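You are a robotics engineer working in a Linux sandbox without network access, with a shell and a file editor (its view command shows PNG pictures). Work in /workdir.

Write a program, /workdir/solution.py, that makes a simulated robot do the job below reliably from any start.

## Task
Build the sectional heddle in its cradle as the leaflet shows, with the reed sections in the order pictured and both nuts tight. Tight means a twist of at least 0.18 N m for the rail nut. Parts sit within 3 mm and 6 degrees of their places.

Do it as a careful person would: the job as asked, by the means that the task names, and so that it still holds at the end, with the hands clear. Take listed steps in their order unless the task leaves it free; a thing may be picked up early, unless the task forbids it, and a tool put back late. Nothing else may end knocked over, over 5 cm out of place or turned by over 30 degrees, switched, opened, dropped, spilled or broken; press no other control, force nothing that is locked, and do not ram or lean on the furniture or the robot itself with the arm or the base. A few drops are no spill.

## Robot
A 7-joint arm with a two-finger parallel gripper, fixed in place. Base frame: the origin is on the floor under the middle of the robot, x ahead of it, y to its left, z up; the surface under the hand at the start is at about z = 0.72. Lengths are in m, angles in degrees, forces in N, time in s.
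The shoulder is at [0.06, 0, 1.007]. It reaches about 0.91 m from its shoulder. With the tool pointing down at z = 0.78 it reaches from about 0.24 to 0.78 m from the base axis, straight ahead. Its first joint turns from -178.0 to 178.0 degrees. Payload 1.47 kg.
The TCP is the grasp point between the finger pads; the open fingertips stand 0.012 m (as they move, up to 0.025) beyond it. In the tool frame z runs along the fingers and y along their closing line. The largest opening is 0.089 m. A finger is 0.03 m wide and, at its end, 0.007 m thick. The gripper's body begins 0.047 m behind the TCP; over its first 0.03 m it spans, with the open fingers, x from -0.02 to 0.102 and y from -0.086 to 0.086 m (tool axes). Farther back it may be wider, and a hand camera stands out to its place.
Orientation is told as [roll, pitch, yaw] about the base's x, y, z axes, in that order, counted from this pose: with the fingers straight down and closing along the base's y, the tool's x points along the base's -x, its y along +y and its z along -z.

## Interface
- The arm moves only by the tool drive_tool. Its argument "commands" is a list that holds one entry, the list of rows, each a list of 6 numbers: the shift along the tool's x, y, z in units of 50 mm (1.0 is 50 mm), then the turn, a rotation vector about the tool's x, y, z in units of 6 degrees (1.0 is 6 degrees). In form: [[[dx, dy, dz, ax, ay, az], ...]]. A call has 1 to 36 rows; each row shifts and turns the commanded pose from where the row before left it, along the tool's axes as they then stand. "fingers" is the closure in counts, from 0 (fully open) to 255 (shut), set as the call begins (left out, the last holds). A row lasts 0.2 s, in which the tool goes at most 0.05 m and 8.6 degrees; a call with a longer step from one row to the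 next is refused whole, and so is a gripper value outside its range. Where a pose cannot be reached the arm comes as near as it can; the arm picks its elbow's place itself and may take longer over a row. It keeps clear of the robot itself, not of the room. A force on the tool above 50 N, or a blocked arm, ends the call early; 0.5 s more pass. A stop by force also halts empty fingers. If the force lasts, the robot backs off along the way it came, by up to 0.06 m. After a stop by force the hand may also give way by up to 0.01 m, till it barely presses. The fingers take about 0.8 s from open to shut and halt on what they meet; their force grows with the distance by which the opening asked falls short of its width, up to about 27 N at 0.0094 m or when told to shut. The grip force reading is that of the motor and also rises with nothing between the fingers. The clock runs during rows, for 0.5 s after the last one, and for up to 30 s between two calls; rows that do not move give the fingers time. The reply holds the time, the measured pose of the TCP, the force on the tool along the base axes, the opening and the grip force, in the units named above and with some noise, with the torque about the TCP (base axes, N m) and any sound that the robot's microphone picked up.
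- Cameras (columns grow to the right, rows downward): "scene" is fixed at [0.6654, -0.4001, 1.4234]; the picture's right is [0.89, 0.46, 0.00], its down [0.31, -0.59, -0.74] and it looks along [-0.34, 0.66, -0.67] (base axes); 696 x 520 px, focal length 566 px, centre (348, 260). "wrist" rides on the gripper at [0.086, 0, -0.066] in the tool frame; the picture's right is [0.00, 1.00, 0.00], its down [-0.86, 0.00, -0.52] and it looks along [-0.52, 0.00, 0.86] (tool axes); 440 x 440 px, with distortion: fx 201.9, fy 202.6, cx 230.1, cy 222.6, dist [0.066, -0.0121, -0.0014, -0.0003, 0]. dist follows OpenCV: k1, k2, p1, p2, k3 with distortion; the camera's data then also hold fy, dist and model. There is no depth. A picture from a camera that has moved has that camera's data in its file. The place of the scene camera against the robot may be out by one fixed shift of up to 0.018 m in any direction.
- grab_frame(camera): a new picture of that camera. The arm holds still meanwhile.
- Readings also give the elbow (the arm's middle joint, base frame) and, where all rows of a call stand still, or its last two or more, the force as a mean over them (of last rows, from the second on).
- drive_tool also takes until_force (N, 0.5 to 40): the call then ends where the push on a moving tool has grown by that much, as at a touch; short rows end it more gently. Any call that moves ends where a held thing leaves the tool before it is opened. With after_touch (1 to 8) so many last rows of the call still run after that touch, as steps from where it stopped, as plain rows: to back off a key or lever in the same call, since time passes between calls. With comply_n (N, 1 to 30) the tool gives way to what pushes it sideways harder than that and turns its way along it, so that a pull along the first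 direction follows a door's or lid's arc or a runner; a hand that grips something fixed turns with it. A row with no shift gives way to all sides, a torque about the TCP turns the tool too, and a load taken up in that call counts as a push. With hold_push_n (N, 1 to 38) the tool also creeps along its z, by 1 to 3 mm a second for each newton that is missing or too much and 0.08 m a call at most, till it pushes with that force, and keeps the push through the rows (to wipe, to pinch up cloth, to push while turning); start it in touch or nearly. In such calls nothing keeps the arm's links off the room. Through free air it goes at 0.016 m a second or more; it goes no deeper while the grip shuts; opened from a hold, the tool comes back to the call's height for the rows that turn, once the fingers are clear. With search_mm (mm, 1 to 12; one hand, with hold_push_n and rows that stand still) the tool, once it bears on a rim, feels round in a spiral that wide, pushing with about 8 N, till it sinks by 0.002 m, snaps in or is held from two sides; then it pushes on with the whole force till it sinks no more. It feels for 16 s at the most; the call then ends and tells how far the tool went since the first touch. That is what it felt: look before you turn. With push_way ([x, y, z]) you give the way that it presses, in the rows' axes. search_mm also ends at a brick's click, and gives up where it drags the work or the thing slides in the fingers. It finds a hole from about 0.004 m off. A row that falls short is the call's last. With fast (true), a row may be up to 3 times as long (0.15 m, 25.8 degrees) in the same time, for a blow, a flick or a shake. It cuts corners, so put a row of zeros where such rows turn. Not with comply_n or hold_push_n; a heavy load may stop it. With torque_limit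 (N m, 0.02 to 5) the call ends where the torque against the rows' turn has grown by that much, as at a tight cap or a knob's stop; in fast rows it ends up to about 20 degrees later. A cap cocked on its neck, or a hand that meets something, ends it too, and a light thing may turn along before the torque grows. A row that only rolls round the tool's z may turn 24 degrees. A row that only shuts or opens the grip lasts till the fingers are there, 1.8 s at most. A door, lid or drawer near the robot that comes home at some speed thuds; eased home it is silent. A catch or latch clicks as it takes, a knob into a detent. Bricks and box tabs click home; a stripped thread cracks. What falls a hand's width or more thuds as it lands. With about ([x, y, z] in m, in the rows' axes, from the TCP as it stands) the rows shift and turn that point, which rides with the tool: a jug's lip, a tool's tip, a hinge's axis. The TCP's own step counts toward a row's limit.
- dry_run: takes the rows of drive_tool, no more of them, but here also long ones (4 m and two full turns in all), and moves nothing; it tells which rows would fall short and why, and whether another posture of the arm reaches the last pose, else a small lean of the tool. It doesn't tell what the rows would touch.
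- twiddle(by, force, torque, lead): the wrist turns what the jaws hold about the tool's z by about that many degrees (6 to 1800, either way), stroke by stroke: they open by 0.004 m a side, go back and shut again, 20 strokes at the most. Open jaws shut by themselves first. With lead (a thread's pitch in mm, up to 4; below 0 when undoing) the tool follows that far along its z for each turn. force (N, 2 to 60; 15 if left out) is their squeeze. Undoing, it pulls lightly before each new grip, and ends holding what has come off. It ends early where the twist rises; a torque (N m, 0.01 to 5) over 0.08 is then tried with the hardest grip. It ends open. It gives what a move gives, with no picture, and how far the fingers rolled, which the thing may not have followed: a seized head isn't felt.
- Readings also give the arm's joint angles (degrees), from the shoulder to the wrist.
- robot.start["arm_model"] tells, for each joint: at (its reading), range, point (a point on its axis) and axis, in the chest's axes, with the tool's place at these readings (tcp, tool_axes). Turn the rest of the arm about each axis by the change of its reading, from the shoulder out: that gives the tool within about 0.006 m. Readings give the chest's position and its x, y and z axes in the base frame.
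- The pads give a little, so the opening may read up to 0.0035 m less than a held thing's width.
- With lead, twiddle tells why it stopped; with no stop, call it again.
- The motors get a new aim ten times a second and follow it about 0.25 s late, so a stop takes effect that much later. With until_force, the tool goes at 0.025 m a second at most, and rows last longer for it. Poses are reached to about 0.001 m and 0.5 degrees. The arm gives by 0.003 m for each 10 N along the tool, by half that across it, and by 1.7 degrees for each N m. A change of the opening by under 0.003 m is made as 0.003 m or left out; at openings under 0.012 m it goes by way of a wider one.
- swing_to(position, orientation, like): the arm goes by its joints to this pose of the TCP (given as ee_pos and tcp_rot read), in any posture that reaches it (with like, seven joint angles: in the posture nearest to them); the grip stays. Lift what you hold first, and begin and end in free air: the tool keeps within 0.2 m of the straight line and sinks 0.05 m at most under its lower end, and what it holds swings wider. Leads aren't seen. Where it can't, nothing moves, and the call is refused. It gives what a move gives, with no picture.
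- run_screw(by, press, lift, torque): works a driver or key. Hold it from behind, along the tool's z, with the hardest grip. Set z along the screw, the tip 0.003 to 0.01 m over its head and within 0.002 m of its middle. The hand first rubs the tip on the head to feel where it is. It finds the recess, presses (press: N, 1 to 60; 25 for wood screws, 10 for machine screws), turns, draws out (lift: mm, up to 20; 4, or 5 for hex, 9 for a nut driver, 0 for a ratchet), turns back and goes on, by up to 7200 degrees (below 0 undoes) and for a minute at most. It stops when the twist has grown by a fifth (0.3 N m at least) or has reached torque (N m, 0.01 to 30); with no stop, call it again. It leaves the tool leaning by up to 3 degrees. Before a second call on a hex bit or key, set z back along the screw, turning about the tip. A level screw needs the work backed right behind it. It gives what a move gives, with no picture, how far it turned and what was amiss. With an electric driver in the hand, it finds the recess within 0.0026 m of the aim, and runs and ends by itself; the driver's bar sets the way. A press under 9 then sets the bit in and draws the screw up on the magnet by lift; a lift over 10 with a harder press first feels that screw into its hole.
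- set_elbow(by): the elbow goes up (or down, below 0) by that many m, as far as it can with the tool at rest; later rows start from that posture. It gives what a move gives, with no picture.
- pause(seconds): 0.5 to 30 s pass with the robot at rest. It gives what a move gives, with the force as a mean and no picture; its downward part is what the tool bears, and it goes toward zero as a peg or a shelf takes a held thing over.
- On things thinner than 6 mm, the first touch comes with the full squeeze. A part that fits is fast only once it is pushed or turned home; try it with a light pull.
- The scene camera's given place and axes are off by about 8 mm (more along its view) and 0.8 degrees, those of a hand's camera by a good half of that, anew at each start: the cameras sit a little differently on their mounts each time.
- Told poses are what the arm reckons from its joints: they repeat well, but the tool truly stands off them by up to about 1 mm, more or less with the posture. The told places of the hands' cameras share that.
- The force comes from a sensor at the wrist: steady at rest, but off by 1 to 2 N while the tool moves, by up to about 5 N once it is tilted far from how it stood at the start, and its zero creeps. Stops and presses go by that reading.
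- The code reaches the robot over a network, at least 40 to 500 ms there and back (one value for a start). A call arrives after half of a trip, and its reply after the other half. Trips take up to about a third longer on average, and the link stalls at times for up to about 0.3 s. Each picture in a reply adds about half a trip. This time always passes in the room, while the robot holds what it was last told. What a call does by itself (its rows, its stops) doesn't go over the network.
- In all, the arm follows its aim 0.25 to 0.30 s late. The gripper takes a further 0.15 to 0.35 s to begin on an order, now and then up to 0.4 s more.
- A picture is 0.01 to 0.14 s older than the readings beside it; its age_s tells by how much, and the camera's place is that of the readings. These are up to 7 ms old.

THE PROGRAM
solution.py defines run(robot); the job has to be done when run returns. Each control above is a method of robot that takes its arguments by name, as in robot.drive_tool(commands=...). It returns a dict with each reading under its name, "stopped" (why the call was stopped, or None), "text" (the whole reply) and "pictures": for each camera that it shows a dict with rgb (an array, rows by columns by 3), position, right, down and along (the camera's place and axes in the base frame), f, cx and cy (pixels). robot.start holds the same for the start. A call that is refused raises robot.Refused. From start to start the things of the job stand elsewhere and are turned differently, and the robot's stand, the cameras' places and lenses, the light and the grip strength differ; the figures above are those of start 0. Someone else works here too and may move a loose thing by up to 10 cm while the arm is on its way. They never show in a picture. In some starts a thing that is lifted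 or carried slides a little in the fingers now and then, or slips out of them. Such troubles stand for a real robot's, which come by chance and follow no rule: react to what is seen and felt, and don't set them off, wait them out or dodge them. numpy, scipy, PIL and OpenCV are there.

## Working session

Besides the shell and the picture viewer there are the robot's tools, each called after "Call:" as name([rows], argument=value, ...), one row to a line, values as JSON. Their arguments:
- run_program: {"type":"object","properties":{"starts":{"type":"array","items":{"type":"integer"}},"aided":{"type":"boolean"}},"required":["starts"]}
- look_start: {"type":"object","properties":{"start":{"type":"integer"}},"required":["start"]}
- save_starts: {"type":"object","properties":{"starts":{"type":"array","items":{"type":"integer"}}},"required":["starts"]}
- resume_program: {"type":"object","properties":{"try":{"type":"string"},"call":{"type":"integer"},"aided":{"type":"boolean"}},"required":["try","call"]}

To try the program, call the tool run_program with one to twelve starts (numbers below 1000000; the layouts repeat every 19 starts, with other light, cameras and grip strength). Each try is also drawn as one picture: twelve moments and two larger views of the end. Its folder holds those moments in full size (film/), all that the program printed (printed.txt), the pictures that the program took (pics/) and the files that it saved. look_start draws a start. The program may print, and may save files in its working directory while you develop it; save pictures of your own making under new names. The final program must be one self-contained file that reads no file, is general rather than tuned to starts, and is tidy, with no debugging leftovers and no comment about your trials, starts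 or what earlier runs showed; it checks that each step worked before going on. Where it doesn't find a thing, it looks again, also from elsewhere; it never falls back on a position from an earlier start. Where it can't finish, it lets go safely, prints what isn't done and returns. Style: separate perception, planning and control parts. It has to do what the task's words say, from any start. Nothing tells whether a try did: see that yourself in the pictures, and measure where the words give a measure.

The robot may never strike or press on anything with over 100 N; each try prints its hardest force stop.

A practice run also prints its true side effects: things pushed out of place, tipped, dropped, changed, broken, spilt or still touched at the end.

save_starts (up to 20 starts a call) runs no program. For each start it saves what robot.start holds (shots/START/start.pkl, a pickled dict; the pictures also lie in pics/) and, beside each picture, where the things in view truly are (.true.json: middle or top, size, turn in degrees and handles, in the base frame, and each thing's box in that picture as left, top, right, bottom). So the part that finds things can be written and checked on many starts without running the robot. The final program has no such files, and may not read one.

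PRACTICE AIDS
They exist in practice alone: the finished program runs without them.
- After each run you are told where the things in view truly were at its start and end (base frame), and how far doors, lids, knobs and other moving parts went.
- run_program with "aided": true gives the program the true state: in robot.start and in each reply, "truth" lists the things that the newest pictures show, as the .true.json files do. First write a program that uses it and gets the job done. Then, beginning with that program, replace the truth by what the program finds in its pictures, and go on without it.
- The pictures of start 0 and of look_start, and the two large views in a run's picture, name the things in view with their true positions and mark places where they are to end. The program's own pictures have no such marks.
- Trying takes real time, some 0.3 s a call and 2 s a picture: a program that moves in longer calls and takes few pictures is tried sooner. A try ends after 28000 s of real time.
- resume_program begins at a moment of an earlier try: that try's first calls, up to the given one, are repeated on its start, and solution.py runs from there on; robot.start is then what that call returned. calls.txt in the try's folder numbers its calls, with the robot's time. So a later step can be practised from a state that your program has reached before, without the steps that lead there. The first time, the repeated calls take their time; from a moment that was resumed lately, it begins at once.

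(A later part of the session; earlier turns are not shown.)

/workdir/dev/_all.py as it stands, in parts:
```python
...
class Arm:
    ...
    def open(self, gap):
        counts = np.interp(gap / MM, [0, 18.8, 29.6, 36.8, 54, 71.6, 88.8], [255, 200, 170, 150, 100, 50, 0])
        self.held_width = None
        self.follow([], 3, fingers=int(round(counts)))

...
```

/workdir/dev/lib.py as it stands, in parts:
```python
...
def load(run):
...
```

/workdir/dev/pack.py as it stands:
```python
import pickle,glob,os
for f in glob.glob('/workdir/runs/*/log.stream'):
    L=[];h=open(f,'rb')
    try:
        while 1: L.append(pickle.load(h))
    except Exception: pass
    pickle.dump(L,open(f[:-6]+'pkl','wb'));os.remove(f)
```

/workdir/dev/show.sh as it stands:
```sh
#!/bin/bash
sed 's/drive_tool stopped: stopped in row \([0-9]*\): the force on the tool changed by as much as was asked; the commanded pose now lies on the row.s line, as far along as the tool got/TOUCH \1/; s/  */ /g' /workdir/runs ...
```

Call:
run_program(starts=[58,62,75,68,67,76,77,78])

```text
start 58: the program ran to its end; ended at 1909 s after 687 calls; force stops 0; side effects: none; picture: runs/036_start58/film.png
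truly, at the start (base frame, m): studded rail middle [0.429, 0.56, 0.789], turned -39.0 degrees; blue reed section middle [0.205, 0.679, 0.775], turned -45.0 degrees; white reed section middle [0.633, 0.357, 0.775], turned -45.0 degrees; yellow reed section middle [0.099, 0.573, 0.775], turned -45.0 degrees; yellow reed section middle [0.527, 0.251, 0.775], turned -45.0 degrees; white reed section middle [0.258, 0.732, 0.775], turned -45.0 degrees; blue reed section middle [0.474, 0.198, 0.775], turned -45.0 degrees; end post middle [0.141, 0.764, 0.759], turned -45.0 degrees; end post middle [0.665, 0.241, 0.759], turned -45.0 degrees; grooved rail middle [0.324, 0.368, 0.731], turned 118.0 degrees; rail nut middle [0.055, 0.694, 0.726], turned -110.0 degrees; rail nut middle [0.589, 0.099, 0.726], turned -149.0 degrees; red reed section middle [0.152, 0.626, 0.775], turned -45.0 degrees; heddle cradle middle [0.382, 0.481, 0.73], turned -45.0 degrees
truly, at the end (base frame, m): studded rail middle [0.382, 0.486, 0.804], turned -45.0 degrees; blue reed section middle [0.301, 0.567, 0.794], turned -45.0 degrees; white reed section middle [0.43, 0.436, 0.8], turned -45.0 degrees; yellow reed section middle [0.366, 0.502, 0.797], turned -45.0 degrees; yellow reed section middle [0.398, 0.469, 0.799], turned -45.0 degrees; white reed section middle [0.334, 0.534, 0.795], turned -45.0 degrees; blue reed section middle [0.462, 0.403, 0.802], turned -45.0 degrees; end post middle [0.275, 0.595, 0.794], turned -11.0 degrees; end post middle [0.49, 0.376, 0.805], turned -48.0 degrees; grooved rail middle [0.384, 0.491, 0.849], turned 135.0 degrees; rail nut middle [0.055, 0.694, 0.726], turned -110.0 degrees; rail nut middle [0.589, 0.099, 0.726], turned -149.0 degrees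; red reed section middle [0.152, 0.626, 0.775], turned -45.0 degrees; heddle cradle middle [0.381, 0.481, 0.73], turned -45.0 degrees; sectional heddle leaflet middle [0.554, 0.653, 0.853], turned -45.0 degrees
Setback: the grooved rail is stuck in its seat. | Setback: not found: studded rail, blue reed, white reed, yellow reed, | Setback: not found: studded rail, blue reed, white reed, yellow reed, | Setback: not found: studded rail, blue reed, white reed, yellow reed, | Setback: no way was found to bring the studded rail to its place. | Setback: no way was found to bring the studded rail to its place. | Setback: no way was found to bring the studded rail to its place. | Setback: no way was found to bring the studded rail to its place. | Setback: no way was found to bring the studded rail to its place. | Setback: no way was found to bring the studded rail to its place. | Setback: no way was found to bring the studded rail to its place. | Setback: no way was found to bring the studded rail to its place. | Setback: no way was found to bring the studded rail to its place. | Setback: no way was found to bring the studded rail to its place. | Not done: studded rail, blue reed, white reed, yellow reed, post, groo
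cpu 1561 calls 688 peak MB 433

start 62: the program ran to its end; ended at 897 s after 379 calls; force stops 0; side effects: none; picture: runs/036_start62/film.png
truly, at the start (base frame, m): studded rail middle [0.421, 0.52, 0.789], turned -45.0 degrees; blue reed section middle [0.169, 0.644, 0.775], turned -45.0 degrees; white reed section middle [0.597, 0.322, 0.775], turned -45.0 degrees; yellow reed section middle [0.063, 0.537, 0.775], turned -45.0 degrees; yellow reed section middle [0.491, 0.216, 0.775], turned -45.0 degrees; white reed section middle [0.222, 0.697, 0.775], turned -45.0 degrees; blue reed section middle [0.438, 0.163, 0.775], turned -45.0 degrees; end post middle [0.106, 0.728, 0.759], turned -45.0 degrees; end post middle [0.629, 0.205, 0.759], turned -45.0 degrees; grooved rail middle [0.253, 0.385, 0.731], turned 126.0 degrees; rail nut middle [0.319, 0.562, 0.726], turned 128.0 degrees; rail nut middle [0.575, 0.126, 0.726], turned -6.0 degrees; red reed section middle [0.544, 0.269, 0.775], turned -45.0 degrees; heddle cradle middle [0.346, 0.446, 0.73], turned -45.0 degrees; sectional heddle leaflet middle [0.519, 0.618, 0.853], turned -45.0 degrees
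truly, at the end (base frame, m): studded rail middle [0.346, 0.446, 0.797], turned -45.0 degrees; blue reed section middle [0.264, 0.527, 0.791], turned -45.0 degrees; white reed section middle [0.394, 0.397, 0.791], turned -45.0 degrees; yellow reed section middle [0.329, 0.462, 0.791], turned -45.0 degrees; yellow reed section middle [0.362, 0.43, 0.791], turned -45.0 degrees; white reed section middle [0.297, 0.495, 0.791], turned -45.0 degrees; blue reed section middle [0.427, 0.365, 0.791], turned -45.0 degrees; end post middle [0.237, 0.555, 0.793], turned -45.0 degrees; end post middle [0.454, 0.337, 0.793], turned -45.0 degrees; grooved rail middle [0.346, 0.447, 0.843], turned -45.0 degrees; rail nut middle [0.237, 0.555, 0.86], turned 44.0 degrees; rail nut middle [0.455, 0.337, 0.86], turned 0.0 degrees; red reed section middle [0.116, 0.59, 0.775], turned -45.0 degrees; heddle cradle middle [0.346, 0.446, 0.73], turned -45.0 degrees; sectional heddle leaflet middle [0.519, 0.618, 0.853], turned -45.0 degrees
The heddle is built and tight.
cpu 41 calls 380 peak MB 221

start 75: the program ran to its end; ended at 1187 s after 458 calls; force stops 0; side effects: none; picture: runs/036_start75/film.png
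truly, at the start (base frame, m): studded rail middle [0.328, 0.534, 0.789], turned -45.0 degrees; blue reed section middle [0.099, 0.644, 0.775], turned -45.0 degrees; white reed section middle [0.527, 0.322, 0.775], turned -45.0 degrees; yellow reed section middle [-0.007, 0.537, 0.775], turned -45.0 degrees; yellow reed section middle [0.421, 0.216, 0.775], turned -45.0 degrees; white reed section middle [0.152, 0.697, 0.775], turned -45.0 degrees; blue reed section middle [0.368, 0.163, 0.775], turned -45.0 degrees; end post middle [0.035, 0.728, 0.759], turned -45.0 degrees; end post middle [0.559, 0.205, 0.759], turned -45.0 degrees; grooved rail middle [0.169, 0.374, 0.731], turned 125.0 degrees; rail nut middle [0.087, 0.561, 0.726], turned 42.0 degrees; rail nut middle [0.492, 0.065, 0.726], turned 175.0 degrees; red reed section middle [0.474, 0.269, 0.775], turned -45.0 degrees; heddle cradle middle [0.276, 0.446, 0.73], turned -45.0 degrees
truly, at the end (base frame, m): studded rail middle [0.276, 0.445, 0.797], turned -45.0 degrees; blue reed section middle [0.195, 0.526, 0.791], turned -45.0 degrees; white reed section middle [0.325, 0.396, 0.791], turned -45.0 degrees; yellow reed section middle [0.26, 0.461, 0.791], turned -45.0 degrees; yellow reed section middle [0.292, 0.429, 0.791], turned -45.0 degrees; white reed section middle [0.227, 0.494, 0.791], turned -45.0 degrees; blue reed section middle [0.357, 0.364, 0.791], turned 135.0 degrees; end post middle [0.167, 0.553, 0.793], turned -45.0 degrees; end post middle [0.385, 0.336, 0.793], turned -40.0 degrees; grooved rail middle [0.276, 0.444, 0.843], turned 135.0 degrees; rail nut middle [0.167, 0.554, 0.86], turned 31.0 degrees; rail nut middle [0.385, 0.336, 0.86], turned 104.0 degrees;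 red reed section middle [0.046, 0.59, 0.775], turned -45.0 degrees; heddle cradle middle [0.276, 0.446, 0.73], turned -45.0 degrees; sectional heddle leaflet middle [0.438, 0.623, 0.853], turned -45.0 degrees; red reed section middle [0.474, 0.269, 0.775], turned -45.0 degrees
Setback: the part is not in the fingers. | Fitted, but not borne out at the end: blue reed.
cpu 49 calls 459 peak MB 221

start 68: the program ran to its end; ended at 1448 s after 565 calls; force stops 0; side effects: none; picture: runs/036_start68/film.png
truly, at the start (base frame, m): studded rail middle [0.321, 0.534, 0.789], turned -43.0 degrees; blue reed section middle [0.099, 0.644, 0.775], turned -45.0 degrees; white reed section middle [0.527, 0.322, 0.775], turned -45.0 degrees; yellow reed section middle [-0.007, 0.537, 0.775], turned -45.0 degrees; yellow reed section middle [0.421, 0.216, 0.775], turned -45.0 degrees; white reed section middle [0.152, 0.697, 0.775], turned -45.0 degrees; blue reed section middle [0.368, 0.163, 0.775], turned -45.0 degrees; end post middle [0.035, 0.728, 0.759], turned -45.0 degrees; end post middle [0.559, 0.205, 0.759], turned -45.0 degrees; grooved rail middle [0.213, 0.328, 0.731], turned -43.0 degrees; rail nut middle [0.026, 0.463, 0.726], turned -138.0 degrees; rail nut middle [0.508, 0.131, 0.726], turned -134.0 degrees; red reed section middle [0.474, 0.269, 0.775], turned -45.0 degrees; heddle cradle middle [0.276, 0.446, 0.73], turned -45.0 degrees; sectional heddle leaflet middle [0.44, 0.622, 0.853], turned -46.0 degrees; red reed section middle [0.046, 0.59, 0.775], turned -45.0 degrees
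truly, at the end (base frame, m): studded rail middle [0.275, 0.446, 0.797], turned -45.0 degrees; blue reed section middle [0.099, 0.644, 0.775], turned -45.0 degrees; white reed section middle [0.496, 0.3, 0.76], turned -46.0 degrees; yellow reed section middle [0.258, 0.462, 0.791], turned -45.0 degrees; yellow reed section middle [0.291, 0.429, 0.791], turned -45.0 degrees; white reed section middle [0.324, 0.397, 0.791], turned -45.0 degrees; blue reed section middle [0.356, 0.364, 0.791], turned -45.0 degrees; end post middle [0.035, 0.728, 0.759], turned -45.0 degrees; end post middle [0.559, 0.205, 0.759], turned -45.0 degrees; grooved rail middle [0.213, 0.328, 0.731], turned -43.0 degrees; rail nut middle [0.026, 0.463, 0.726], turned -138.0 degrees; rail nut middle [0.508, 0.131, 0.726], turned -134.0 degrees; red reed section middle [0.046, 0.59, 0.775], turned -45.0 degrees; heddle cradle middle [0.276, 0.446, 0.73], turned -45.0 degrees; sectional heddle leaflet middle [0.44, 0.622, 0.853], turned -46.0 degrees
Setback: the part is not in the fingers. | Setback: not found: white reed. | Setback: not found: white reed. | Setback: not found: white reed. | Setback: no way was found to bring the white reed to its place. | Setback: no way was found to bring the white reed to its place. | Setback: no way was found to bring the white reed to its place. | Setback: no way was found to bring the white reed to its place. | Setback: no way was found to bring the white reed to its place. | Setback: no way was found to bring the white reed to its place. | Setback: no way was found to bring the white reed to its place. | Setback: no way was found to bring the white reed to its place. | Setback: no way was found to bring the white reed to its place. | Setback: no way was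 found to bring the white reed to its place. | Not done: white reed, blue reed, post, post, grooved rail, nut, nut
cpu 479 calls 566 peak MB 380

start 67: the program ran to its end; ended at 2253 s after 850 calls; force stops 0; side effects: none; picture: runs/036_start67/film.png
truly, at the start (base frame, m): studded rail middle [0.42, 0.506, 0.789], turned -44.0 degrees; blue reed section middle [0.205, 0.608, 0.775], turned -45.0 degrees; white reed section middle [0.633, 0.287, 0.775], turned -45.0 degrees; yellow reed section middle [0.099, 0.502, 0.775], turned -45.0 degrees; yellow reed section middle [0.527, 0.181, 0.775], turned -45.0 degrees; white reed section middle [0.258, 0.661, 0.775], turned -45.0 degrees; blue reed section middle [0.474, 0.127, 0.775], turned -45.0 degrees; end post middle [0.141, 0.693, 0.759], turned -45.0 degrees; end post middle [0.665, 0.17, 0.759], turned -45.0 degrees; grooved rail middle [0.307, 0.36, 0.731], turned -40.0 degrees; rail nut middle [0.032, 0.586, 0.726], turned -126.0 degrees; rail nut middle [0.701, 0.151, 0.726], turned 42.0 degrees; heddle cradle middle [0.382, 0.41, 0.73], turned -45.0 degrees; red reed section middle [0.58, 0.234, 0.775], turned -45.0 degrees; red reed section middle [0.152, 0.555, 0.775], turned -45.0 degrees; sectional heddle leaflet middle [0.554, 0.583, 0.853], turned -45.0 degrees
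truly, at the end (base frame, m): studded rail middle [0.381, 0.413, 0.804], turned -44.0 degrees; blue reed section middle [0.298, 0.493, 0.802], turned -44.0 degrees; white reed section middle [0.43, 0.365, 0.795], turned -44.0 degrees; yellow reed section middle [0.364, 0.429, 0.799], turned -44.0 degrees; yellow reed section middle [0.397, 0.397, 0.797], turned -44.0 degrees; white reed section middle [0.331, 0.461, 0.801], turned -44.0 degrees; blue reed section middle [0.463, 0.333, 0.794], turned -44.0 degrees; end post middle [0.27, 0.52, 0.806], turned -45.0 degrees; end post middle [0.491, 0.306, 0.794], turned -46.0 degrees; grooved rail middle [0.384, 0.413, 0.85], turned -44.0 degrees; rail nut middle [0.275, 0.521, 0.873], turned 139.0 degrees; rail nut middle [0.495, 0.306, 0.861], turned 41.0 degrees; red reed section middle [0.152, 0.555, 0.775], turned -45.0 degrees; heddle cradle middle [0.382, 0.41, 0.73], turned -45.0 degrees; sectional heddle leaflet middle [0.554, 0.583, 0.853], turned -45.0 degrees
Setback: the part is not in the fingers. | Setback: the nut is not on its stud. | Setback: the nut is not where it was. | Setback: no way was found to bring the nut to its place. | Setback: no way was found to bring the nut to its place. | Setback: no way was found to bring the nut to its place. | Setback: no way was found to bring the nut to its place. | Setback: no way was found to bring the nut to its place. | Setback: not found: nut. | Setback: the part is not in the fingers. | Setback: not found: nut. | Setback: not found: nut. | Setback: not found: nut. | Setback: no way was found to bring the nut to its place. | Not done: nut
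cpu 219 calls 851 peak MB 370

start 76: the program ran to its end; ended at 878 s after 376 calls; force stops 0; side effects: none; picture: runs/036_start76/film.png
truly, at the start (base frame, m): studded rail middle [0.453, 0.405, 0.789], turned -41.0 degrees; blue reed section middle [0.24, 0.502, 0.775], turned -45.0 degrees; white reed section middle [0.668, 0.181, 0.775], turned -45.0 degrees; yellow reed section middle [0.134, 0.396, 0.775], turned -45.0 degrees; yellow reed section middle [0.562, 0.074, 0.775], turned -45.0 degrees; white reed section middle [0.293, 0.555, 0.775], turned -45.0 degrees; blue reed section middle [0.509, 0.021, 0.775], turned -45.0 degrees; end post middle [0.177, 0.587, 0.759], turned -45.0 degrees; end post middle [0.7, 0.064, 0.759], turned -45.0 degrees; grooved rail middle [0.32, 0.211, 0.731], turned 146.0 degrees; rail nut middle [0.105, 0.529, 0.726], turned -154.0 degrees; rail nut middle [0.681, 0.023, 0.726], turned -113.0 degrees; red reed section middle [0.615, 0.128, 0.775], turned -45.0 degrees; heddle cradle middle [0.417, 0.304, 0.73], turned -45.0 degrees
truly, at the end (base frame, m): studded rail middle [0.417, 0.304, 0.797], turned -45.0 degrees; blue reed section middle [0.336, 0.386, 0.791], turned -45.0 degrees; white reed section middle [0.465, 0.255, 0.791], turned -45.0 degrees; yellow reed section middle [0.401, 0.321, 0.791], turned -45.0 degrees; yellow reed section middle [0.433, 0.288, 0.791], turned -45.0 degrees; white reed section middle [0.368, 0.353, 0.791], turned -45.0 degrees; blue reed section middle [0.498, 0.223, 0.791], turned -45.0 degrees; end post middle [0.309, 0.414, 0.793], turned -44.0 degrees; end post middle [0.525, 0.195, 0.793], turned -45.0 degrees; grooved rail middle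 [0.417, 0.304, 0.843], turned 135.0 degrees; rail nut middle [0.308, 0.414, 0.86], turned -163.0 degrees; rail nut middle [0.525, 0.195, 0.86], turned -80.0 degrees; red reed section middle [0.187, 0.449, 0.775], turned -45.0 degrees; heddle cradle middle [0.417, 0.304, 0.73], turned -45.0 degrees; sectional heddle leaflet middle [0.577, 0.483, 0.853], turned -44.0 degrees; red reed section middle [0.615, 0.128, 0.775], turned -45.0 degrees
The heddle is built and tight.
cpu 41 calls 377 peak MB 221

start 77: the program ran to its end; ended at 857 s after 354 calls; force stops 0; side effects: none; picture: runs/036_start77/film.png
truly, at the start (base frame, m): studded rail middle [0.429, 0.56, 0.789], turned -39.0 degrees; blue reed section middle [0.205, 0.679, 0.775], turned -45.0 degrees; white reed section middle [0.633, 0.357, 0.775], turned -45.0 degrees; yellow reed section middle [0.099, 0.573, 0.775], turned -45.0 degrees; yellow reed section middle [0.527, 0.251, 0.775], turned -45.0 degrees; white reed section middle [0.258, 0.732, 0.775], turned -45.0 degrees; blue reed section middle [0.474, 0.198, 0.775], turned -45.0 degrees; end post middle [0.141, 0.764, 0.759], turned -45.0 degrees; end post middle [0.665, 0.241, 0.759], turned -45.0 degrees; grooved rail middle [0.324, 0.368, 0.731], turned 118.0 degrees; rail nut middle [0.055, 0.694, 0.726], turned -110.0 degrees; rail nut middle [0.589, 0.099, 0.726], turned -149.0 degrees; red reed section middle [0.152, 0.626, 0.775], turned -45.0 degrees; heddle cradle middle [0.382, 0.481, 0.73], turned -45.0 degrees
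truly, at the end (base frame, m): studded rail middle [0.381, 0.481, 0.797], turned -45.0 degrees; blue reed section middle [0.3, 0.563, 0.791], turned -45.0 degrees; white reed section middle [0.43, 0.433, 0.791], turned -45.0 degrees; yellow reed section middle [0.365, 0.498, 0.791], turned -45.0 degrees; yellow reed section middle [0.398, 0.465, 0.791], turned -45.0 degrees; white reed section middle [0.333, 0.53, 0.791], turned -45.0 degrees; blue reed section middle [0.463, 0.4, 0.791], turned -45.0 degrees; end post middle [0.272, 0.59, 0.793], turned -15.0 degrees; end post middle [0.49, 0.373, 0.793], turned -45.0 degrees; grooved rail middle [0.381, 0.482, 0.843], turned 135.0 degrees; rail nut middle [0.273, 0.59, 0.86], turned -122.0 degrees; rail nut middle [0.49, 0.372, 0.86], turned -158.0 degrees; red reed section middle [0.152, 0.626, 0.775], turned -45.0 degrees; heddle cradle middle [0.382, 0.481, 0.73], turned -45.0 degrees; sectional heddle leaflet middle [0.554, 0.653, 0.853], turned -45.0 degrees; red reed section middle [0.58, 0.304, 0.775], turned -45.0 degrees
The heddle is built and tight.
cpu 39 calls 355 peak MB 220

start 78: the program ran to its end; ended at 903 s after 384 calls; force stops 0; side effects: none; picture: runs/036_start78/film.png
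truly, at the start (base frame, m): studded rail middle [0.314, 0.535, 0.789], turned -42.0 degrees; blue reed section middle [0.099, 0.643, 0.775], turned -45.0 degrees; white reed section middle [0.527, 0.322, 0.775], turned -45.0 degrees; yellow reed section middle [-0.007, 0.537, 0.775], turned -45.0 degrees; yellow reed section middle [0.421, 0.216, 0.775], turned -45.0 degrees; white reed section middle [0.152, 0.697, 0.775], turned -45.0 degrees; blue reed section middle [0.368, 0.163, 0.775], turned -45.0 degrees; end post middle [0.035, 0.728, 0.759], turned -45.0 degrees; end post middle [0.559, 0.205, 0.759], turned -45.0 degrees; grooved rail middle [0.211, 0.322, 0.731], turned -46.0 degrees; rail nut middle [0.099, 0.778, 0.726], turned 93.0 degrees; rail nut middle [0.585, 0.159, 0.726], turned -112.0 degrees; red reed section middle [0.474, 0.269, 0.775], turned -45.0 degrees; heddle cradle middle [0.276, 0.445, 0.73], turned -45.0 degrees; sectional heddle leaflet middle [0.448, 0.618, 0.853], turned -45.0 degrees
truly, at the end (base frame, m): studded rail middle [0.276, 0.446, 0.797], turned -45.0 degrees; blue reed section middle [0.194, 0.527, 0.791], turned -45.0 degrees; white reed section middle [0.325, 0.397, 0.791], turned -45.0 degrees; yellow reed section middle [0.259, 0.462, 0.791], turned -45.0 degrees; yellow reed section middle [0.292, 0.429, 0.791], turned -45.0 degrees; white reed section middle [0.227, 0.494, 0.791], turned -45.0 degrees; blue reed section middle [0.357, 0.364, 0.791], turned 135.0 degrees; end post middle [0.167, 0.554, 0.793], turned -45.0 degrees; end post middle [0.385, 0.337, 0.793], turned -45.0 degrees; grooved rail middle [0.276, 0.446, 0.843], turned -45.0 degrees; rail nut middle [0.167, 0.554, 0.86], turned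 -53.0 degrees; rail nut middle [0.385, 0.337, 0.86], turned -123.0 degrees; red reed section middle [0.046, 0.59, 0.775], turned -45.0 degrees; heddle cradle middle [0.276, 0.445, 0.73], turned -45.0 degrees; sectional heddle leaflet middle [0.448, 0.618, 0.853], turned -45.0 degrees; red reed section middle [0.474, 0.269, 0.775], turned -45.0 degrees
The heddle is built and tight.
cpu 42 calls 385 peak MB 221
```

```bash
cd /workdir && python3 dev/pack.py; sort -k2 -n /tmp/mem.log | tail -1; n=$(grep -n "^grooved rail" runs/036_start58/out.txt | head -1 | cut -d: -f1); sed -n "$n,+45p" runs/036_start58/out.txt | cut -c1-170 | grep -v "confirm studded rail 0.0"| sed 's/drive_tool stopped: stopped in row/T/; s/the force on the tool changed by as much as was asked; the commanded pose now lies on the row.s line, as far along as the tool got//' | head -48
```

```text
05:45:25 1735
grooved rail 522.6 257
   grip grooved rail 163 180 0 [62.   -0.   29.42] to [ -0.02   0.73 112.67  -0.16   0.01  -0.08]
   confirm grooved rail 0.99 [-0.05 -0.11 -0.02 -0.   -0.02  0.03] 
   closed 0.026 [ 0.61  0.07 -0.36 -0.14  0.1   0.1 ]
   hold [0.75 0.   0.  ]  [-0.07  0.82  0.87] [ 0.25  0.01 -0.01 -0.18  0.28  0.12]
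   hold [0.75 0.   0.  ]  [-0.07  0.83  0.89] [ 0.2  -0.02 -0.01 -0.12  0.23  0.1 ]
   hold [0.75 0.   0.  ]  [-0.07  0.81  0.84] [ 0.13 -0.04 -0.01 -0.16  0.21  0.07]
   confirm studded rail 0.58 [-0.43 -3.05 -0.03  0.    0.   -0.8 ] 
   confirm studded rail 0.32 [-0.45 -4.06 -0.04  0.   -0.   -0.46] wide
   hold [0.75 0.   0.  ]  [-0.07  0.88  0.82] [ 0.13 -0.04 -0.01 -0.23  0.22  0.08]
   miss [-0.22  0.58  0.03  0.2   0.06  0.38]
   hold [0.75 0.   0.  ]  [-0.07  0.88  0.82] [ 0.14 -0.03 -0.01 -0.21  0.22  0.07]
   miss [-0.25  0.31 -0.01  0.09 -0.15 -0.13]
   hold [0. 0. 0.]  [-0.08  0.88  0.77] [ 0.07  0.01 -0.01 -0.11  0.3   0.06]
   left [-0.06 -0.58 29.85  0.03 -1.35 -0.05] [0.1, 1.7, 0.9] [-0.37, -0.18, 0.05]
   drawn off 1.1 [ 0.8  1.1 -1.3]
   hold [0. 0. 0.]  [-0.07  0.82  0.7 ] [ 0.01  0.1  -0.01 -0.05  0.27  0.04]
   miss [ 0.24 -0.53 -1.87 -0.23  0.77 -0.04]
   hold [0. 0. 0.]  [-0.08  0.82  0.77] [-0.    0.1  -0.01 -0.05  0.27  0.03]
   miss [-0.58  0.16 -0.33  0.07  0.14 -0.11]
   hold [0. 0. 0.]  [-0.08  0.84  0.72] [ 0.01  0.11 -0.01 -0.02  0.28  0.04]
   miss [ 0.46 -0.15 -0.75  0.03  0.13 -0.08]
   hold [0. 0. 0.]  [-0.09  0.76  0.69] [-0.15  0.09 -0.01 -0.04  0.26  0.05]
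   left [ 0.52  0.21 28.26  0.11 -0.58 -0.04] [0.3, 1.4, 1.0] [-0.4, -0.14, 0.0]
   drawn off 1.0 [ 0.5  0.9 -1.1]
   hold [0. 0. 0.]  [-0.1   0.75  0.64] [-0.19  0.11 -0.01  0.04  0.2   0.06]
   miss [-0.83  0.33 -1.37 -0.38  0.8   0.05]
   hold [0. 0. 0.]  [-0.09  0.76  0.67] [-0.16  0.19 -0.01  0.02  0.2   0.02]
   miss [ 0.31  0.19  0.25 -0.11 -0.18  0.02]
   hold [0. 0. 0.]  [-0.07  0.74  0.65] [-0.18  0.1  -0.01  0.03  0.22  0.07]
   left [ 1.1  -0.15 27.92 -0.42 -0.37  0.08] [0.5, 1.4, -0.4] [-0.21, 0.0, 0.0]
   [291] T 5: the force on the tool changed by as much as was asked; the commanded pose now lies on the row's line, as far along as the t
   hold [-3.75  0.75  5.25] SLID [0.07 0.81 0.53] [-0.19 -0.16 -0.01  0.03 -0.03  0.05]
   left [ 0.33  0.32 14.42 -0.37 -1.96  0.16] [-0.4, 2.1, 0.7] [-0.15, -0.03, 0.05]
   drawn off 0.9 [ 0.6  1.  -4.8]
Setback: the grooved rail is stuck in its seat.
295
   [295] T 10: the force on the tool changed by as much as was asked; the commanded pose now lies on the row's line, as far along as the 
   elbow [59.9, 14.6, -35.9, 112.2, -7.5, 51.1, 74.8] [0.144, 0.084, 1.2799] [0.5597, 0.1966, 0.9203]
```

```bash
cd /workdir && n=$(grep -n "^grooved rail" runs/036_start67/out.txt | head -1 | cut -d: -f1); sed -n "$n,+135p" runs/036_start67/out.txt | sed 's/drive_tool stopped: stopped in row/T/; s/the force on the tool changed by as much as was asked; the commanded pose now lies on the row.s line, as far along as the tool got//' | cut -c1-150 | grep -v "confirm studded rail 0.0\|elbow\|confirm \(cradle\|rack\|red\)\|hold.*\]  \[" | head -80
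```

```text
grooved rail 497.4 268
   grip grooved rail -175 180 0 [-62.     0.    29.42] to [ -0.22   0.22 111.29  -0.03   0.06   0.06]
   confirm grooved rail 0.88 [-0.34  0.05  0.02 -0.    0.   -0.05] 
   closed 0.026 [ 0.04 -0.21  0.4   0.06 -0.12 -0.36]
   confirm studded rail 0.51 [-0.33 -0.81 -0.    0.   -0.01 -0.11] 
   confirm studded rail 0.5 [-0.39 -0.91 -0.    0.   -0.01 -0.17] wide
   miss [ 0.36  0.34  0.19  0.12  0.05 -0.05]
   left [ 0.55  0.17 27.13  0.11  0.03 -0.04] [0.0, -0.1, -0.5] [0.07, 0.04, 0.01]
   [284] T 7:  F=[0.0, -0.4, 1.0]
   left [ 1.23  0.66 -0.27 -0.02  0.24  0.  ] [0.0, -0.4, 1.0] [0.05, 0.09, 0.01]
   shows grooved rail 0.73 [-0.21  0.85  0.46 -0.45  0.63  0.13] 
nut 535.1 289
   grip nut -180 180 0 [ 0.    0.   27.42] to [-154.53   -0.43  133.45   -0.03    0.06   -0.06]
   confirm nut 0.87 [-0.28 -0.51 -0.    0.   -0.    0.  ] 
   closed 0.0255 [-0.02  0.38 -0.12  0.27  0.25  0.18]
   [298] T 8: the held thing left the tool; the commanded pose is now the measured one F=[0.3, 0.2, 0.5]
Setback: the part is not in the fingers.
299
   confirm nut 0.79 [-0.1   0.18  0.    0.    0.    0.  ] 
survey 329 [ 3.19  2.61 -4.07 -0.27  0.06  0.01]
[('cradle', 0, 0, 0, 0.8), ('leaflet', 0, 144, 1, 0.0), ('rack', 266, -22, -1, 0.72), ('rack', -265, -22, 0, 0.61), ('nut', 411, 42, 0, 0.84), ('red r
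nut 622.1 329
   grip nut 60 0 0 [ 0.    0.   27.42] to [-154.4    -0.43  134.06   -0.      0.01    0.02]
   confirm nut 0.74 [ 0.56 -0.36 -0.    0.   -0.    0.  ] 
   closed 0.0255 [ 0.06 -0.17 -0.62  0.07  0.01  0.09]
   confirm grooved rail 0.84 [ 0.28  0.28  0.01  0.    0.01 -0.1 ] 
   confirm grooved rail 0.87 [-0.33 -0.05  0.    0.    0.    0.03] 
   miss [-0.5  -0.21  0.88 -0.19 -1.23 -0.03]
   confirm grooved rail 0.77 [ 0.37 -0.    0.    0.    0.   -0.04] 
   miss [ 0.    0.22 -0.36 -0.25 -0.11  0.01]
   [345] T 4:  F=[-0.1, -0.1, 0.5]
   left [-0.01  0.83 12.28  0.09 -0.02 -0.01] [-0.1, -0.1, 0.5] [0.0, 0.0, 0.02]
   drawn off -0.1 [-0.1  0.2  0. ]
   confirm grooved rail 0.88 [0.13 0.04 0.   0.   0.   0.05] 
   miss [-0.3   0.92 -0.22  0.15 -0.02 -0.06]
   confirm grooved rail 0.81 [-0.18  0.02  0.    0.    0.   -0.01] 
   miss [ 0.38  0.1   0.37  0.15 -0.02 -0.05]
   [351] T 4:  F=[-0.2, -0.1, 0.4]
   left [ 0.08  1.43 12.34  0.29  0.05 -0.07] [-0.2, -0.1, 0.4] [0.02, -0.02, 0.01]
   drawn off -0.1 [-0.1 -0.2  0.1]
   confirm grooved rail 0.92 [ 0.04 -0.23  0.    0.    0.    0.03] 
   miss [-1.16  1.66 -0.56  0.37  0.05 -0.11]
   confirm grooved rail 0.87 [-0.44  0.1   0.    0.    0.    0.  ] 
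   miss [ 0.41  0.09  0.55  0.36  0.06 -0.11]
   left [ 1.61 -0.18  5.09  0.31  0.01 -0.11] [0.1, -0.5, -1.5] [-0.01, -0.02, 0.01]
   [359] T 3:  F=[0.6, -0.5, 0.1]
   left [ 1.44  0.57  4.85  0.45  0.04 -0.14] [0.6, -0.5, 0.1] [0.04, -0.07, -0.01]
   twiddle 950.0 6
   confirm nut 0.83 [ 0.63 -0.87 -0.54  0.09  0.03  0.  ] 
   nut at [ 0.63 -0.87  0.96  0.09  0.03  0.  ] [   0.18   -0.65    4.68   -4.26    3.42 -110.39]
   [404] twiddle stopped: it turns too hard, or the strokes slip, at about 0.22 N m F=[-0.4, 0.4, 0.8]
   twiddle 138.0 4
   confirm nut 0.26 [-0.36 -0.12  0.59 -0.   -0.   -0.  ] 
   confirm nut 0.2 [-0.32 -0.21  1.36  0.   -0.01 -0.  ] wide
Setback: the nut is not on its stud.
406
   confirm nut 0.8 [-0.08  0.15 -0.    0.    0.   -0.  ] 
survey 436 [ 3.19  2.61 -4.07 -0.27  0.06  0.01]
[('cradle', 0, 0, 0, 0.8), ('leaflet', 0, 144, 1, 0.0), ('rack', 266, -22, -1, 0.72), ('rack', -265, -22, 0, 0.61), ('nut', 411, 42, 0, 0.84), ('red r
nut 942.2 436
   grip nut 165 180 0 [ 0.    0.   27.42] to [153.47  -0.26 133.97  -0.     0.03  -0.01]
   confirm nut 0.9 [ 0.02 -0.8  -0.    0.    0.    0.  ] 
   closed 0.0255 [-0.06  0.4   0.7  -0.08 -0.06 -0.24]
   confirm grooved rail 0.78 [ 1.66  0.34  0.01 -0.   -0.01  0.16] 
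   confirm grooved rail 0.95 [ 0.02 -0.05  0.   -0.   -0.    0.05] 
   miss [ 0.68 -0.49  0.33  0.16 -1.49 -0.11]
   confirm grooved rail 0.88 [ 0.02 -0.15  0.   -0.   -0.    0.13] 
   miss [-0.44  0.39  0.12  0.05 -0.21  0.02]
   [452] T 4:  F=[-0.9, -0.1, 1.2]
   left [-1.01 -0.59  5.96 -0.01  1.26  0.  ] [-0.9, -0.1, 1.2] [0.02, -0.04, 0.01]
   [454] T 3:  F=[-0.4, 0.1, 1.1]
   left [-0.86  0.44  5.93  0.05  1.23  0.01] [-0.4, 0.1, 1.1] [0.07, -0.14, 0.01]
   twiddle 1160.0 7
   confirm nut 0.96 [-0.8  -1.09  1.27  0.1  -0.02 -0.  ] 
   nut at [-0.8  -1.09  2.77  0.1  -0.02 -0.  ] [ -1.07  -0.7    1.32  -1.76  -1.2  114.92]
   twiddle 900.0 6
   confirm nut 0.99 [-1.06 -1.38 -1.6   0.11 -0.03 -0.  ] 
   nut at [-1.06 -1.38 -0.1   0.11 -0.03 -0.  ] [ -0.76  -2.66   2.81   0.15   0.29 114.33]
   [464] T 14: the torque grew by the amount asked; the commanded pose is now the measured one F=[-0.9, -0.9, 1.1]
   shows nut 0.89 [-0.46 -0.85  0.04 -0.06 -0.   -0.  ] 
```

```bash
cd /workdir/dev && python3 - <<'E'
import pickle,numpy as np
L=pickle.load(open('/workdir/runs/036_start67/log.pkl','rb'))
for i in list(range(355,372))+list(range(399,408)):
    n,k,r=L[i]
    if n!='grab_frame': print(i,n,len(k['commands'][0]) if 'commands' in k else '',{a:b for a,b in k.items() if a!='commands'},r['ee_pos'],r['tcp_rot'],r['finger_gap'],r['wrist_force'],r['ft_torque'])
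print([ (L[i][2]['wrist_force'],L[i][2]['ft_torque'][2],L[i][2]['finger_gap']) for i in range(362,404) if 'torque_limit' in L[i][1]])
E
python3 - <<'E'
import pickle,numpy as np,cv2
L=pickle.load(open('/workdir/runs/036_start67/log.pkl','rb'))
ims=[]
for i in (346,358,360,362,405,413,415,417):
    while L[i][0]!='grab_frame': i+=1
    im=np.array(L[i][2]['pictures']['wrist']['rgb'],np.uint8)[...,::-1].copy();cv2.putText(im,str(i),(5,20),0,.7,(0,0,255),2);ims.append(im)
cv2.imwrite('/workdir/v/v.png',np.vstack([np.hstack(ims[:4]),np.hstack(ims[4:])]))
E
```

```text
355 drive_tool 3 {} [0.2739, 0.5193, 0.898] [-0.2, -4.4, 135.0] 0.0255 [-0.2, -0.1, 0.2] [0.02, -0.03, 0.01]
357 drive_tool 4 {'until_force': 5} [0.2741, 0.519, 0.8861] [-0.2, -4.3, 135.0] 0.0255 [0.1, -0.5, -1.5] [-0.01, -0.02, 0.01]
359 drive_tool 3 {'until_force': 6} [0.2743, 0.5193, 0.8859] [-0.4, -4.4, 135.0] 0.0255 [0.6, -0.5, 0.1] [0.04, -0.07, -0.01]
361 twiddle  {'by': 1800, 'force': 15, 'torque': 0.23, 'lead': 1.0} [0.2735, 0.5182, 0.8852] [3.4, -3.2, 84.6] 0.04 [-0.1, -0.1, 0.7] [0.01, -0.02, 0.0]
363 drive_tool 6 {} [0.2724, 0.5204, 0.8829] [0.0, 0.2, 84.7] 0.04 [-0.2, 0.0, 0.9] [0.01, -0.02, 0.02]
364 drive_tool 13 {} [0.2725, 0.5206, 0.8833] [0.2, -0.4, -56.7] 0.04 [-0.4, 0.0, 1.0] [0.01, -0.05, 0.01]
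365 drive_tool 5 {'fingers': 255} [0.2723, 0.5206, 0.8833] [0.2, -0.4, -56.7] 0.0255 [-0.8, -0.2, 1.1] [0.03, -0.08, 0.01]
366 drive_tool 14 {'torque_limit': 0.18} [0.2728, 0.5199, 0.8829] [0.2, -0.1, -166.8] 0.0255 [-0.4, 0.0, 0.9] [0.0, -0.07, 0.01]
367 drive_tool 3 {'fingers': 147} [0.2728, 0.5199, 0.8829] [0.2, -0.1, -166.8] 0.038 [-0.3, 0.1, 1.0] [-0.01, -0.05, 0.01]
368 drive_tool 8 {} [0.2731, 0.5203, 0.8827] [-0.1, 0.0, -52.2] 0.038 [-0.2, 0.0, 0.9] [0.01, -0.03, 0.01]
369 drive_tool 5 {'fingers': 255} [0.2726, 0.5208, 0.8826] [0.3, -0.4, -52.2] 0.026 [-0.4, -0.2, 1.0] [0.02, -0.04, 0.01]
370 drive_tool 14 {'torque_limit': 0.18} [0.2732, 0.52, 0.8824] [0.4, -0.1, -162.4] 0.026 [0.3, -0.5, 0.8] [0.02, -0.04, 0.02]
371 drive_tool 3 {'fingers': 147} [0.2723, 0.5205, 0.8824] [0.3, -0.1, -162.4] 0.038 [-0.4, 0.1, 0.9] [-0.01, -0.06, 0.02]
399 drive_tool 3 {'fingers': 147} [0.2725, 0.5206, 0.8826] [0.2, -0.1, -161.6] 0.038 [-0.5, 0.1, 0.9] [0.0, -0.06, 0.01]
400 drive_tool 8 {} [0.2728, 0.5208, 0.8826] [-0.1, -0.4, -51.5] 0.038 [-0.4, 0.3, 0.8] [-0.03, -0.06, 0.02]
401 drive_tool 5 {'fingers': 255} [0.2727, 0.5208, 0.8827] [0.0, -0.4, -51.5] 0.026 [-0.6, 0.0, 1.0] [-0.01, -0.08, 0.01]
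402 drive_tool 14 {'torque_limit': 0.18} [0.2723, 0.5205, 0.8824] [0.3, 0.2, -161.4] 0.026 [-0.4, 0.5, 0.8] [0.08, -0.02, 0.02]
403 drive_tool 3 {'fingers': 147} [0.2725, 0.5208, 0.8832] [0.3, 0.2, -161.4] 0.038 [-0.4, -0.1, 0.8] [0.01, -0.05, 0.01]
404 twiddle  {'by': 1800, 'force': 15, 'torque': 0.23, 'lead': 1.0} [0.2727, 0.5208, 0.8831] [0.3, -0.2, -131.1] 0.0387 [-0.4, 0.4, 0.8] [-0.05, -0.05, 0.01]
406 drive_tool 3 {'fingers': 144} [0.2727, 0.5208, 0.8831] [0.3, -0.2, -131.1] 0.0387 [-0.5, 0.4, 0.9] [-0.05, -0.07, 0.01]
407 drive_tool 5 {} [0.2729, 0.521, 0.9092] [0.3, -0.2, -131.1] 0.0387 [-0.6, 0.0, 0.7] [0.01, -0.08, 0.01]
[([-0.4, 0.0, 0.9], 0.01, 0.0255), ([0.3, -0.5, 0.8], 0.02, 0.026), ([0.2, -0.7, 0.7], 0.03, 0.0255), ([0.1, -0.6, -0.1], 0.0, 0.026), ([0.2, 0.3, 1.0], 0.0, 0.026), ([-0.4, 0.5, 0.7], -0.01, 0.0255), ([-0.6, 0.0, 0.7], 0.01, 0.026), ([-0.2, 0.2, 1.0], 0.04, 0.026), ([-0.4, 0.3, 0.9], 0.0, 0.0255), ([-0.4, 0.5, 0.8], 0.02, 0.026)]
```

View /workdir/v/v.png

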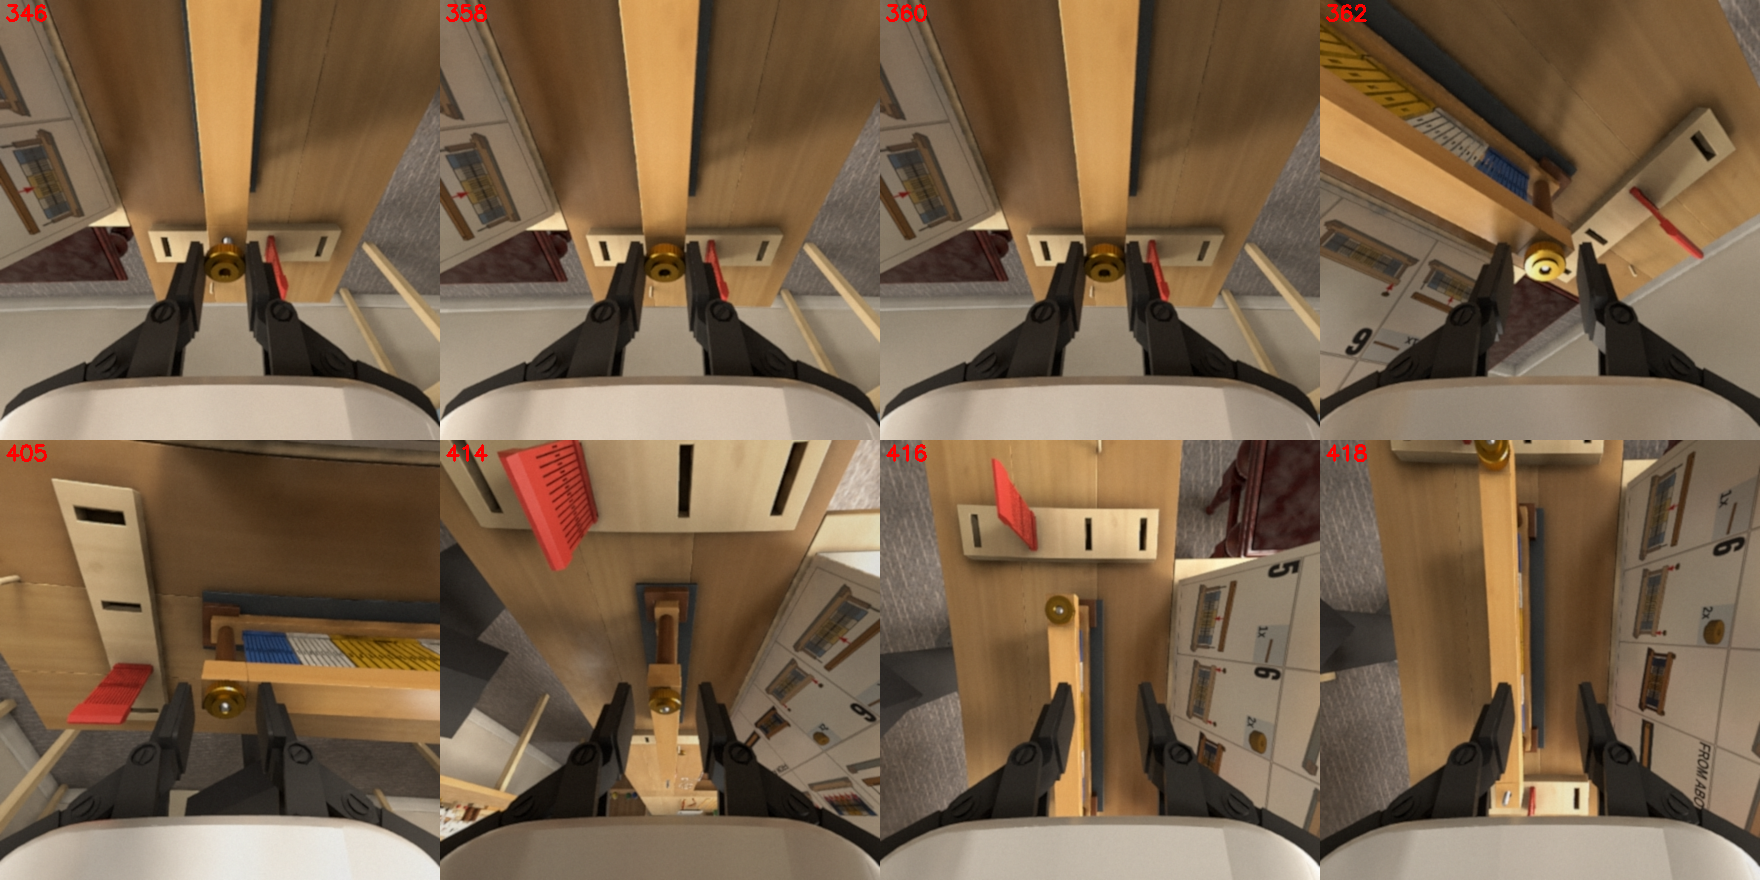

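```bash
cd /workdir && cat > dev/short.sh <<'E'
#!/bin/bash
# short.sh RUN pattern nlines [extra exclude]
f=/workdir/runs/$1/out.txt; n=$(grep -n -- "$2" $f | head -1 | cut -d: -f1)
sed -n "$n,\$p" $f | sed 's/drive_tool stopped: stopped in row/T/; s/the force on the tool changed by as much as was asked; the commanded pose now lies on the row.s line, as far along as the tool got//' | grep -v "confirm studded rail 0.0\|elbow\|confirm \(cradle\|rack\|red\)\|hold.*\]  \[${4}" | python3 -c "
import sys,re
for l in sys.stdin:
    l=l.rstrip()
    if l.startswith('[('): l='stock '+' '.join('%s%s'%(a,b.replace(' ','')) for a,b in re.findall(r'\(.(${5:-nut})., ([^)]*)\)',l))
    print(l[:150])" | head -$3
E
chmod +x dev/short.sh; dev/short.sh 036_start67 "Setback: the nut is not on" 110 "\|miss\|confirm grooved\|^[0-9]*$" | awk 'NR<8 || NR>19'
```

```text
Setback: the nut is not on its stud.
   confirm nut 0.8 [-0.08  0.15 -0.    0.    0.   -0.  ]
survey 436 [ 3.19  2.61 -4.07 -0.27  0.06  0.01]
stock nut411,42,0,0.84 nut-155,0,136,0.86
nut 942.2 436
   grip nut 165 180 0 [ 0.    0.   27.42] to [153.47  -0.26 133.97  -0.     0.03  -0.01]
   confirm nut 0.9 [ 0.02 -0.8  -0.    0.    0.    0.  ]
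   shows nut 0.89 [-0.46 -0.85  0.04 -0.06 -0.   -0.  ]
   confirm nut 0.36 [ 0.84  0.56  0.   -0.   -0.    0.  ]
   confirm nut 0.37 [ 0.4   0.79  0.   -0.   -0.    0.  ] wide
Setback: the nut is not where it was.
survey 543 [ 3.19  2.61 -4.07 -0.27  0.06  0.01]
stock nut155,1,134,0.84 nut10,4,41,0.46
nut 1404.2 543
fallen [ 10.43   3.59  41.39 -73.08  70.95  68.92]
Setback: no way was found to bring the nut to its place.
   confirm nut 0.61 [ 0.07 -1.16 -1.18  0.25 -0.    0.02]
   confirm nut 0.59 [ 0.07 -0.81 -1.17  0.2  -0.    0.01] wide
survey 572 [ 3.19  2.61 -4.07 -0.27  0.06  0.01]
stock nut155,1,134,0.84 nut12,3,41,0.46
nut 1489.8 572
fallen [ 11.77   2.65  41.39 -72.91  71.06  68.76]
Setback: no way was found to bring the nut to its place.
   confirm nut 0.28 [-0.   -0.24  0.08  1.24  0.    0.08]
   confirm nut 0.3 [-0.   -0.26  0.07  1.26  0.    0.08] wide
survey 602 [ 3.19  2.61 -4.07 -0.27  0.06  0.01]
stock nut155,1,134,0.84 nut-38,5,44,0.43
nut 1562.7 602
fallen [-37.94   4.57  44.1  -73.44  73.45  66.58]
Setback: no way was found to bring the nut to its place.
   confirm nut 0.49 [ 0.23 -0.18 -2.32 -0.03  0.   -0.  ]
   confirm nut 0.54 [ 0.22 -0.37 -2.16 -0.97 -0.   -0.1 ] wide
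survey 632 [ 3.19  2.61 -4.07 -0.27  0.06  0.01]
stock nut155,1,134,0.84 nut-38,2,44,0.43
nut 1649.5 632
fallen [-37.68   2.15  44.1  -73.46  73.45  66.61]
Setback: no way was found to bring the nut to its place.
   confirm nut 0.59 [-0.12 -0.12  1.15  0.36  0.    0.04]
   confirm nut 0.61 [-0.12 -0.16  1.2  -0.19  0.   -0.02] wide
survey 661 [ 3.19  2.61 -4.07 -0.27  0.06  0.01]
stock nut155,1,134,0.84 nut-37,3,44,0.43
nut 1720.2 661
fallen [-37.44   3.48  44.09 -73.19  73.63  66.37]
Setback: no way was found to bring the nut to its place.
   confirm nut 0.31 [-0.05  0.33  0.5  -1.03  0.   -0.1 ]
   confirm nut 0.33 [-0.12  0.11  1.21 -3.03 -0.   -0.31] wide
survey 691 [ 3.19  2.61 -4.07 -0.27  0.06  0.01]
stock nut155,1,134,0.84
Setback: not found: nut.
survey 720 [ 3.19  2.61 -4.07 -0.27  0.06  0.01]
stock nut155,1,134,0.84 nut-154,-1,148,0.41
nut 1873.1 720
fallen [-153.53   -0.92  147.63  -84.84 -158.72    0.02]
   grip nut 124 0 58 [-13.6   -0.   -15.69] to [-126.  -100.    20.7    0.    90.    -0. ]
   confirm nut 0.64 [ 0.29  0.09 -0.   -0.    0.   -0.  ]
   confirm nut 0.68 [ 0.32  0.07 -0.   -0.    0.   -0.  ] wide
   closed 0.026 [ 0.42 -0.12  0.65  0.    0.06 -0.04]
   [729] T 8: the held thing left the tool; the commanded pose is now the measured one F=[-0.2, -1.1, 0.9]
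Setback: the part is not in the fingers.
survey 760 [ 3.19  2.61 -4.07 -0.27  0.06  0.01]
stock nut155,1,134,0.84
Setback: not found: nut.
survey 790 [ 3.19  2.61 -4.07 -0.27  0.06  0.01]
stock nut155,1,134,0.84
Setback: not found: nut.
survey 819 [ 3.19  2.61 -4.07 -0.27  0.06  0.01]
stock nut155,1,134,0.84
Setback: not found: nut.
survey 849 [ 3.19  2.61 -4.07 -0.27  0.06  0.01]
stock nut155,1,134,0.84 nut7,4,47,0.52
nut 2232.1 849
fallen [  7.02   4.28  46.57 -78.67  74.41  66.92]
Setback: no way was found to bring the nut to its place.
Not done: nut
```

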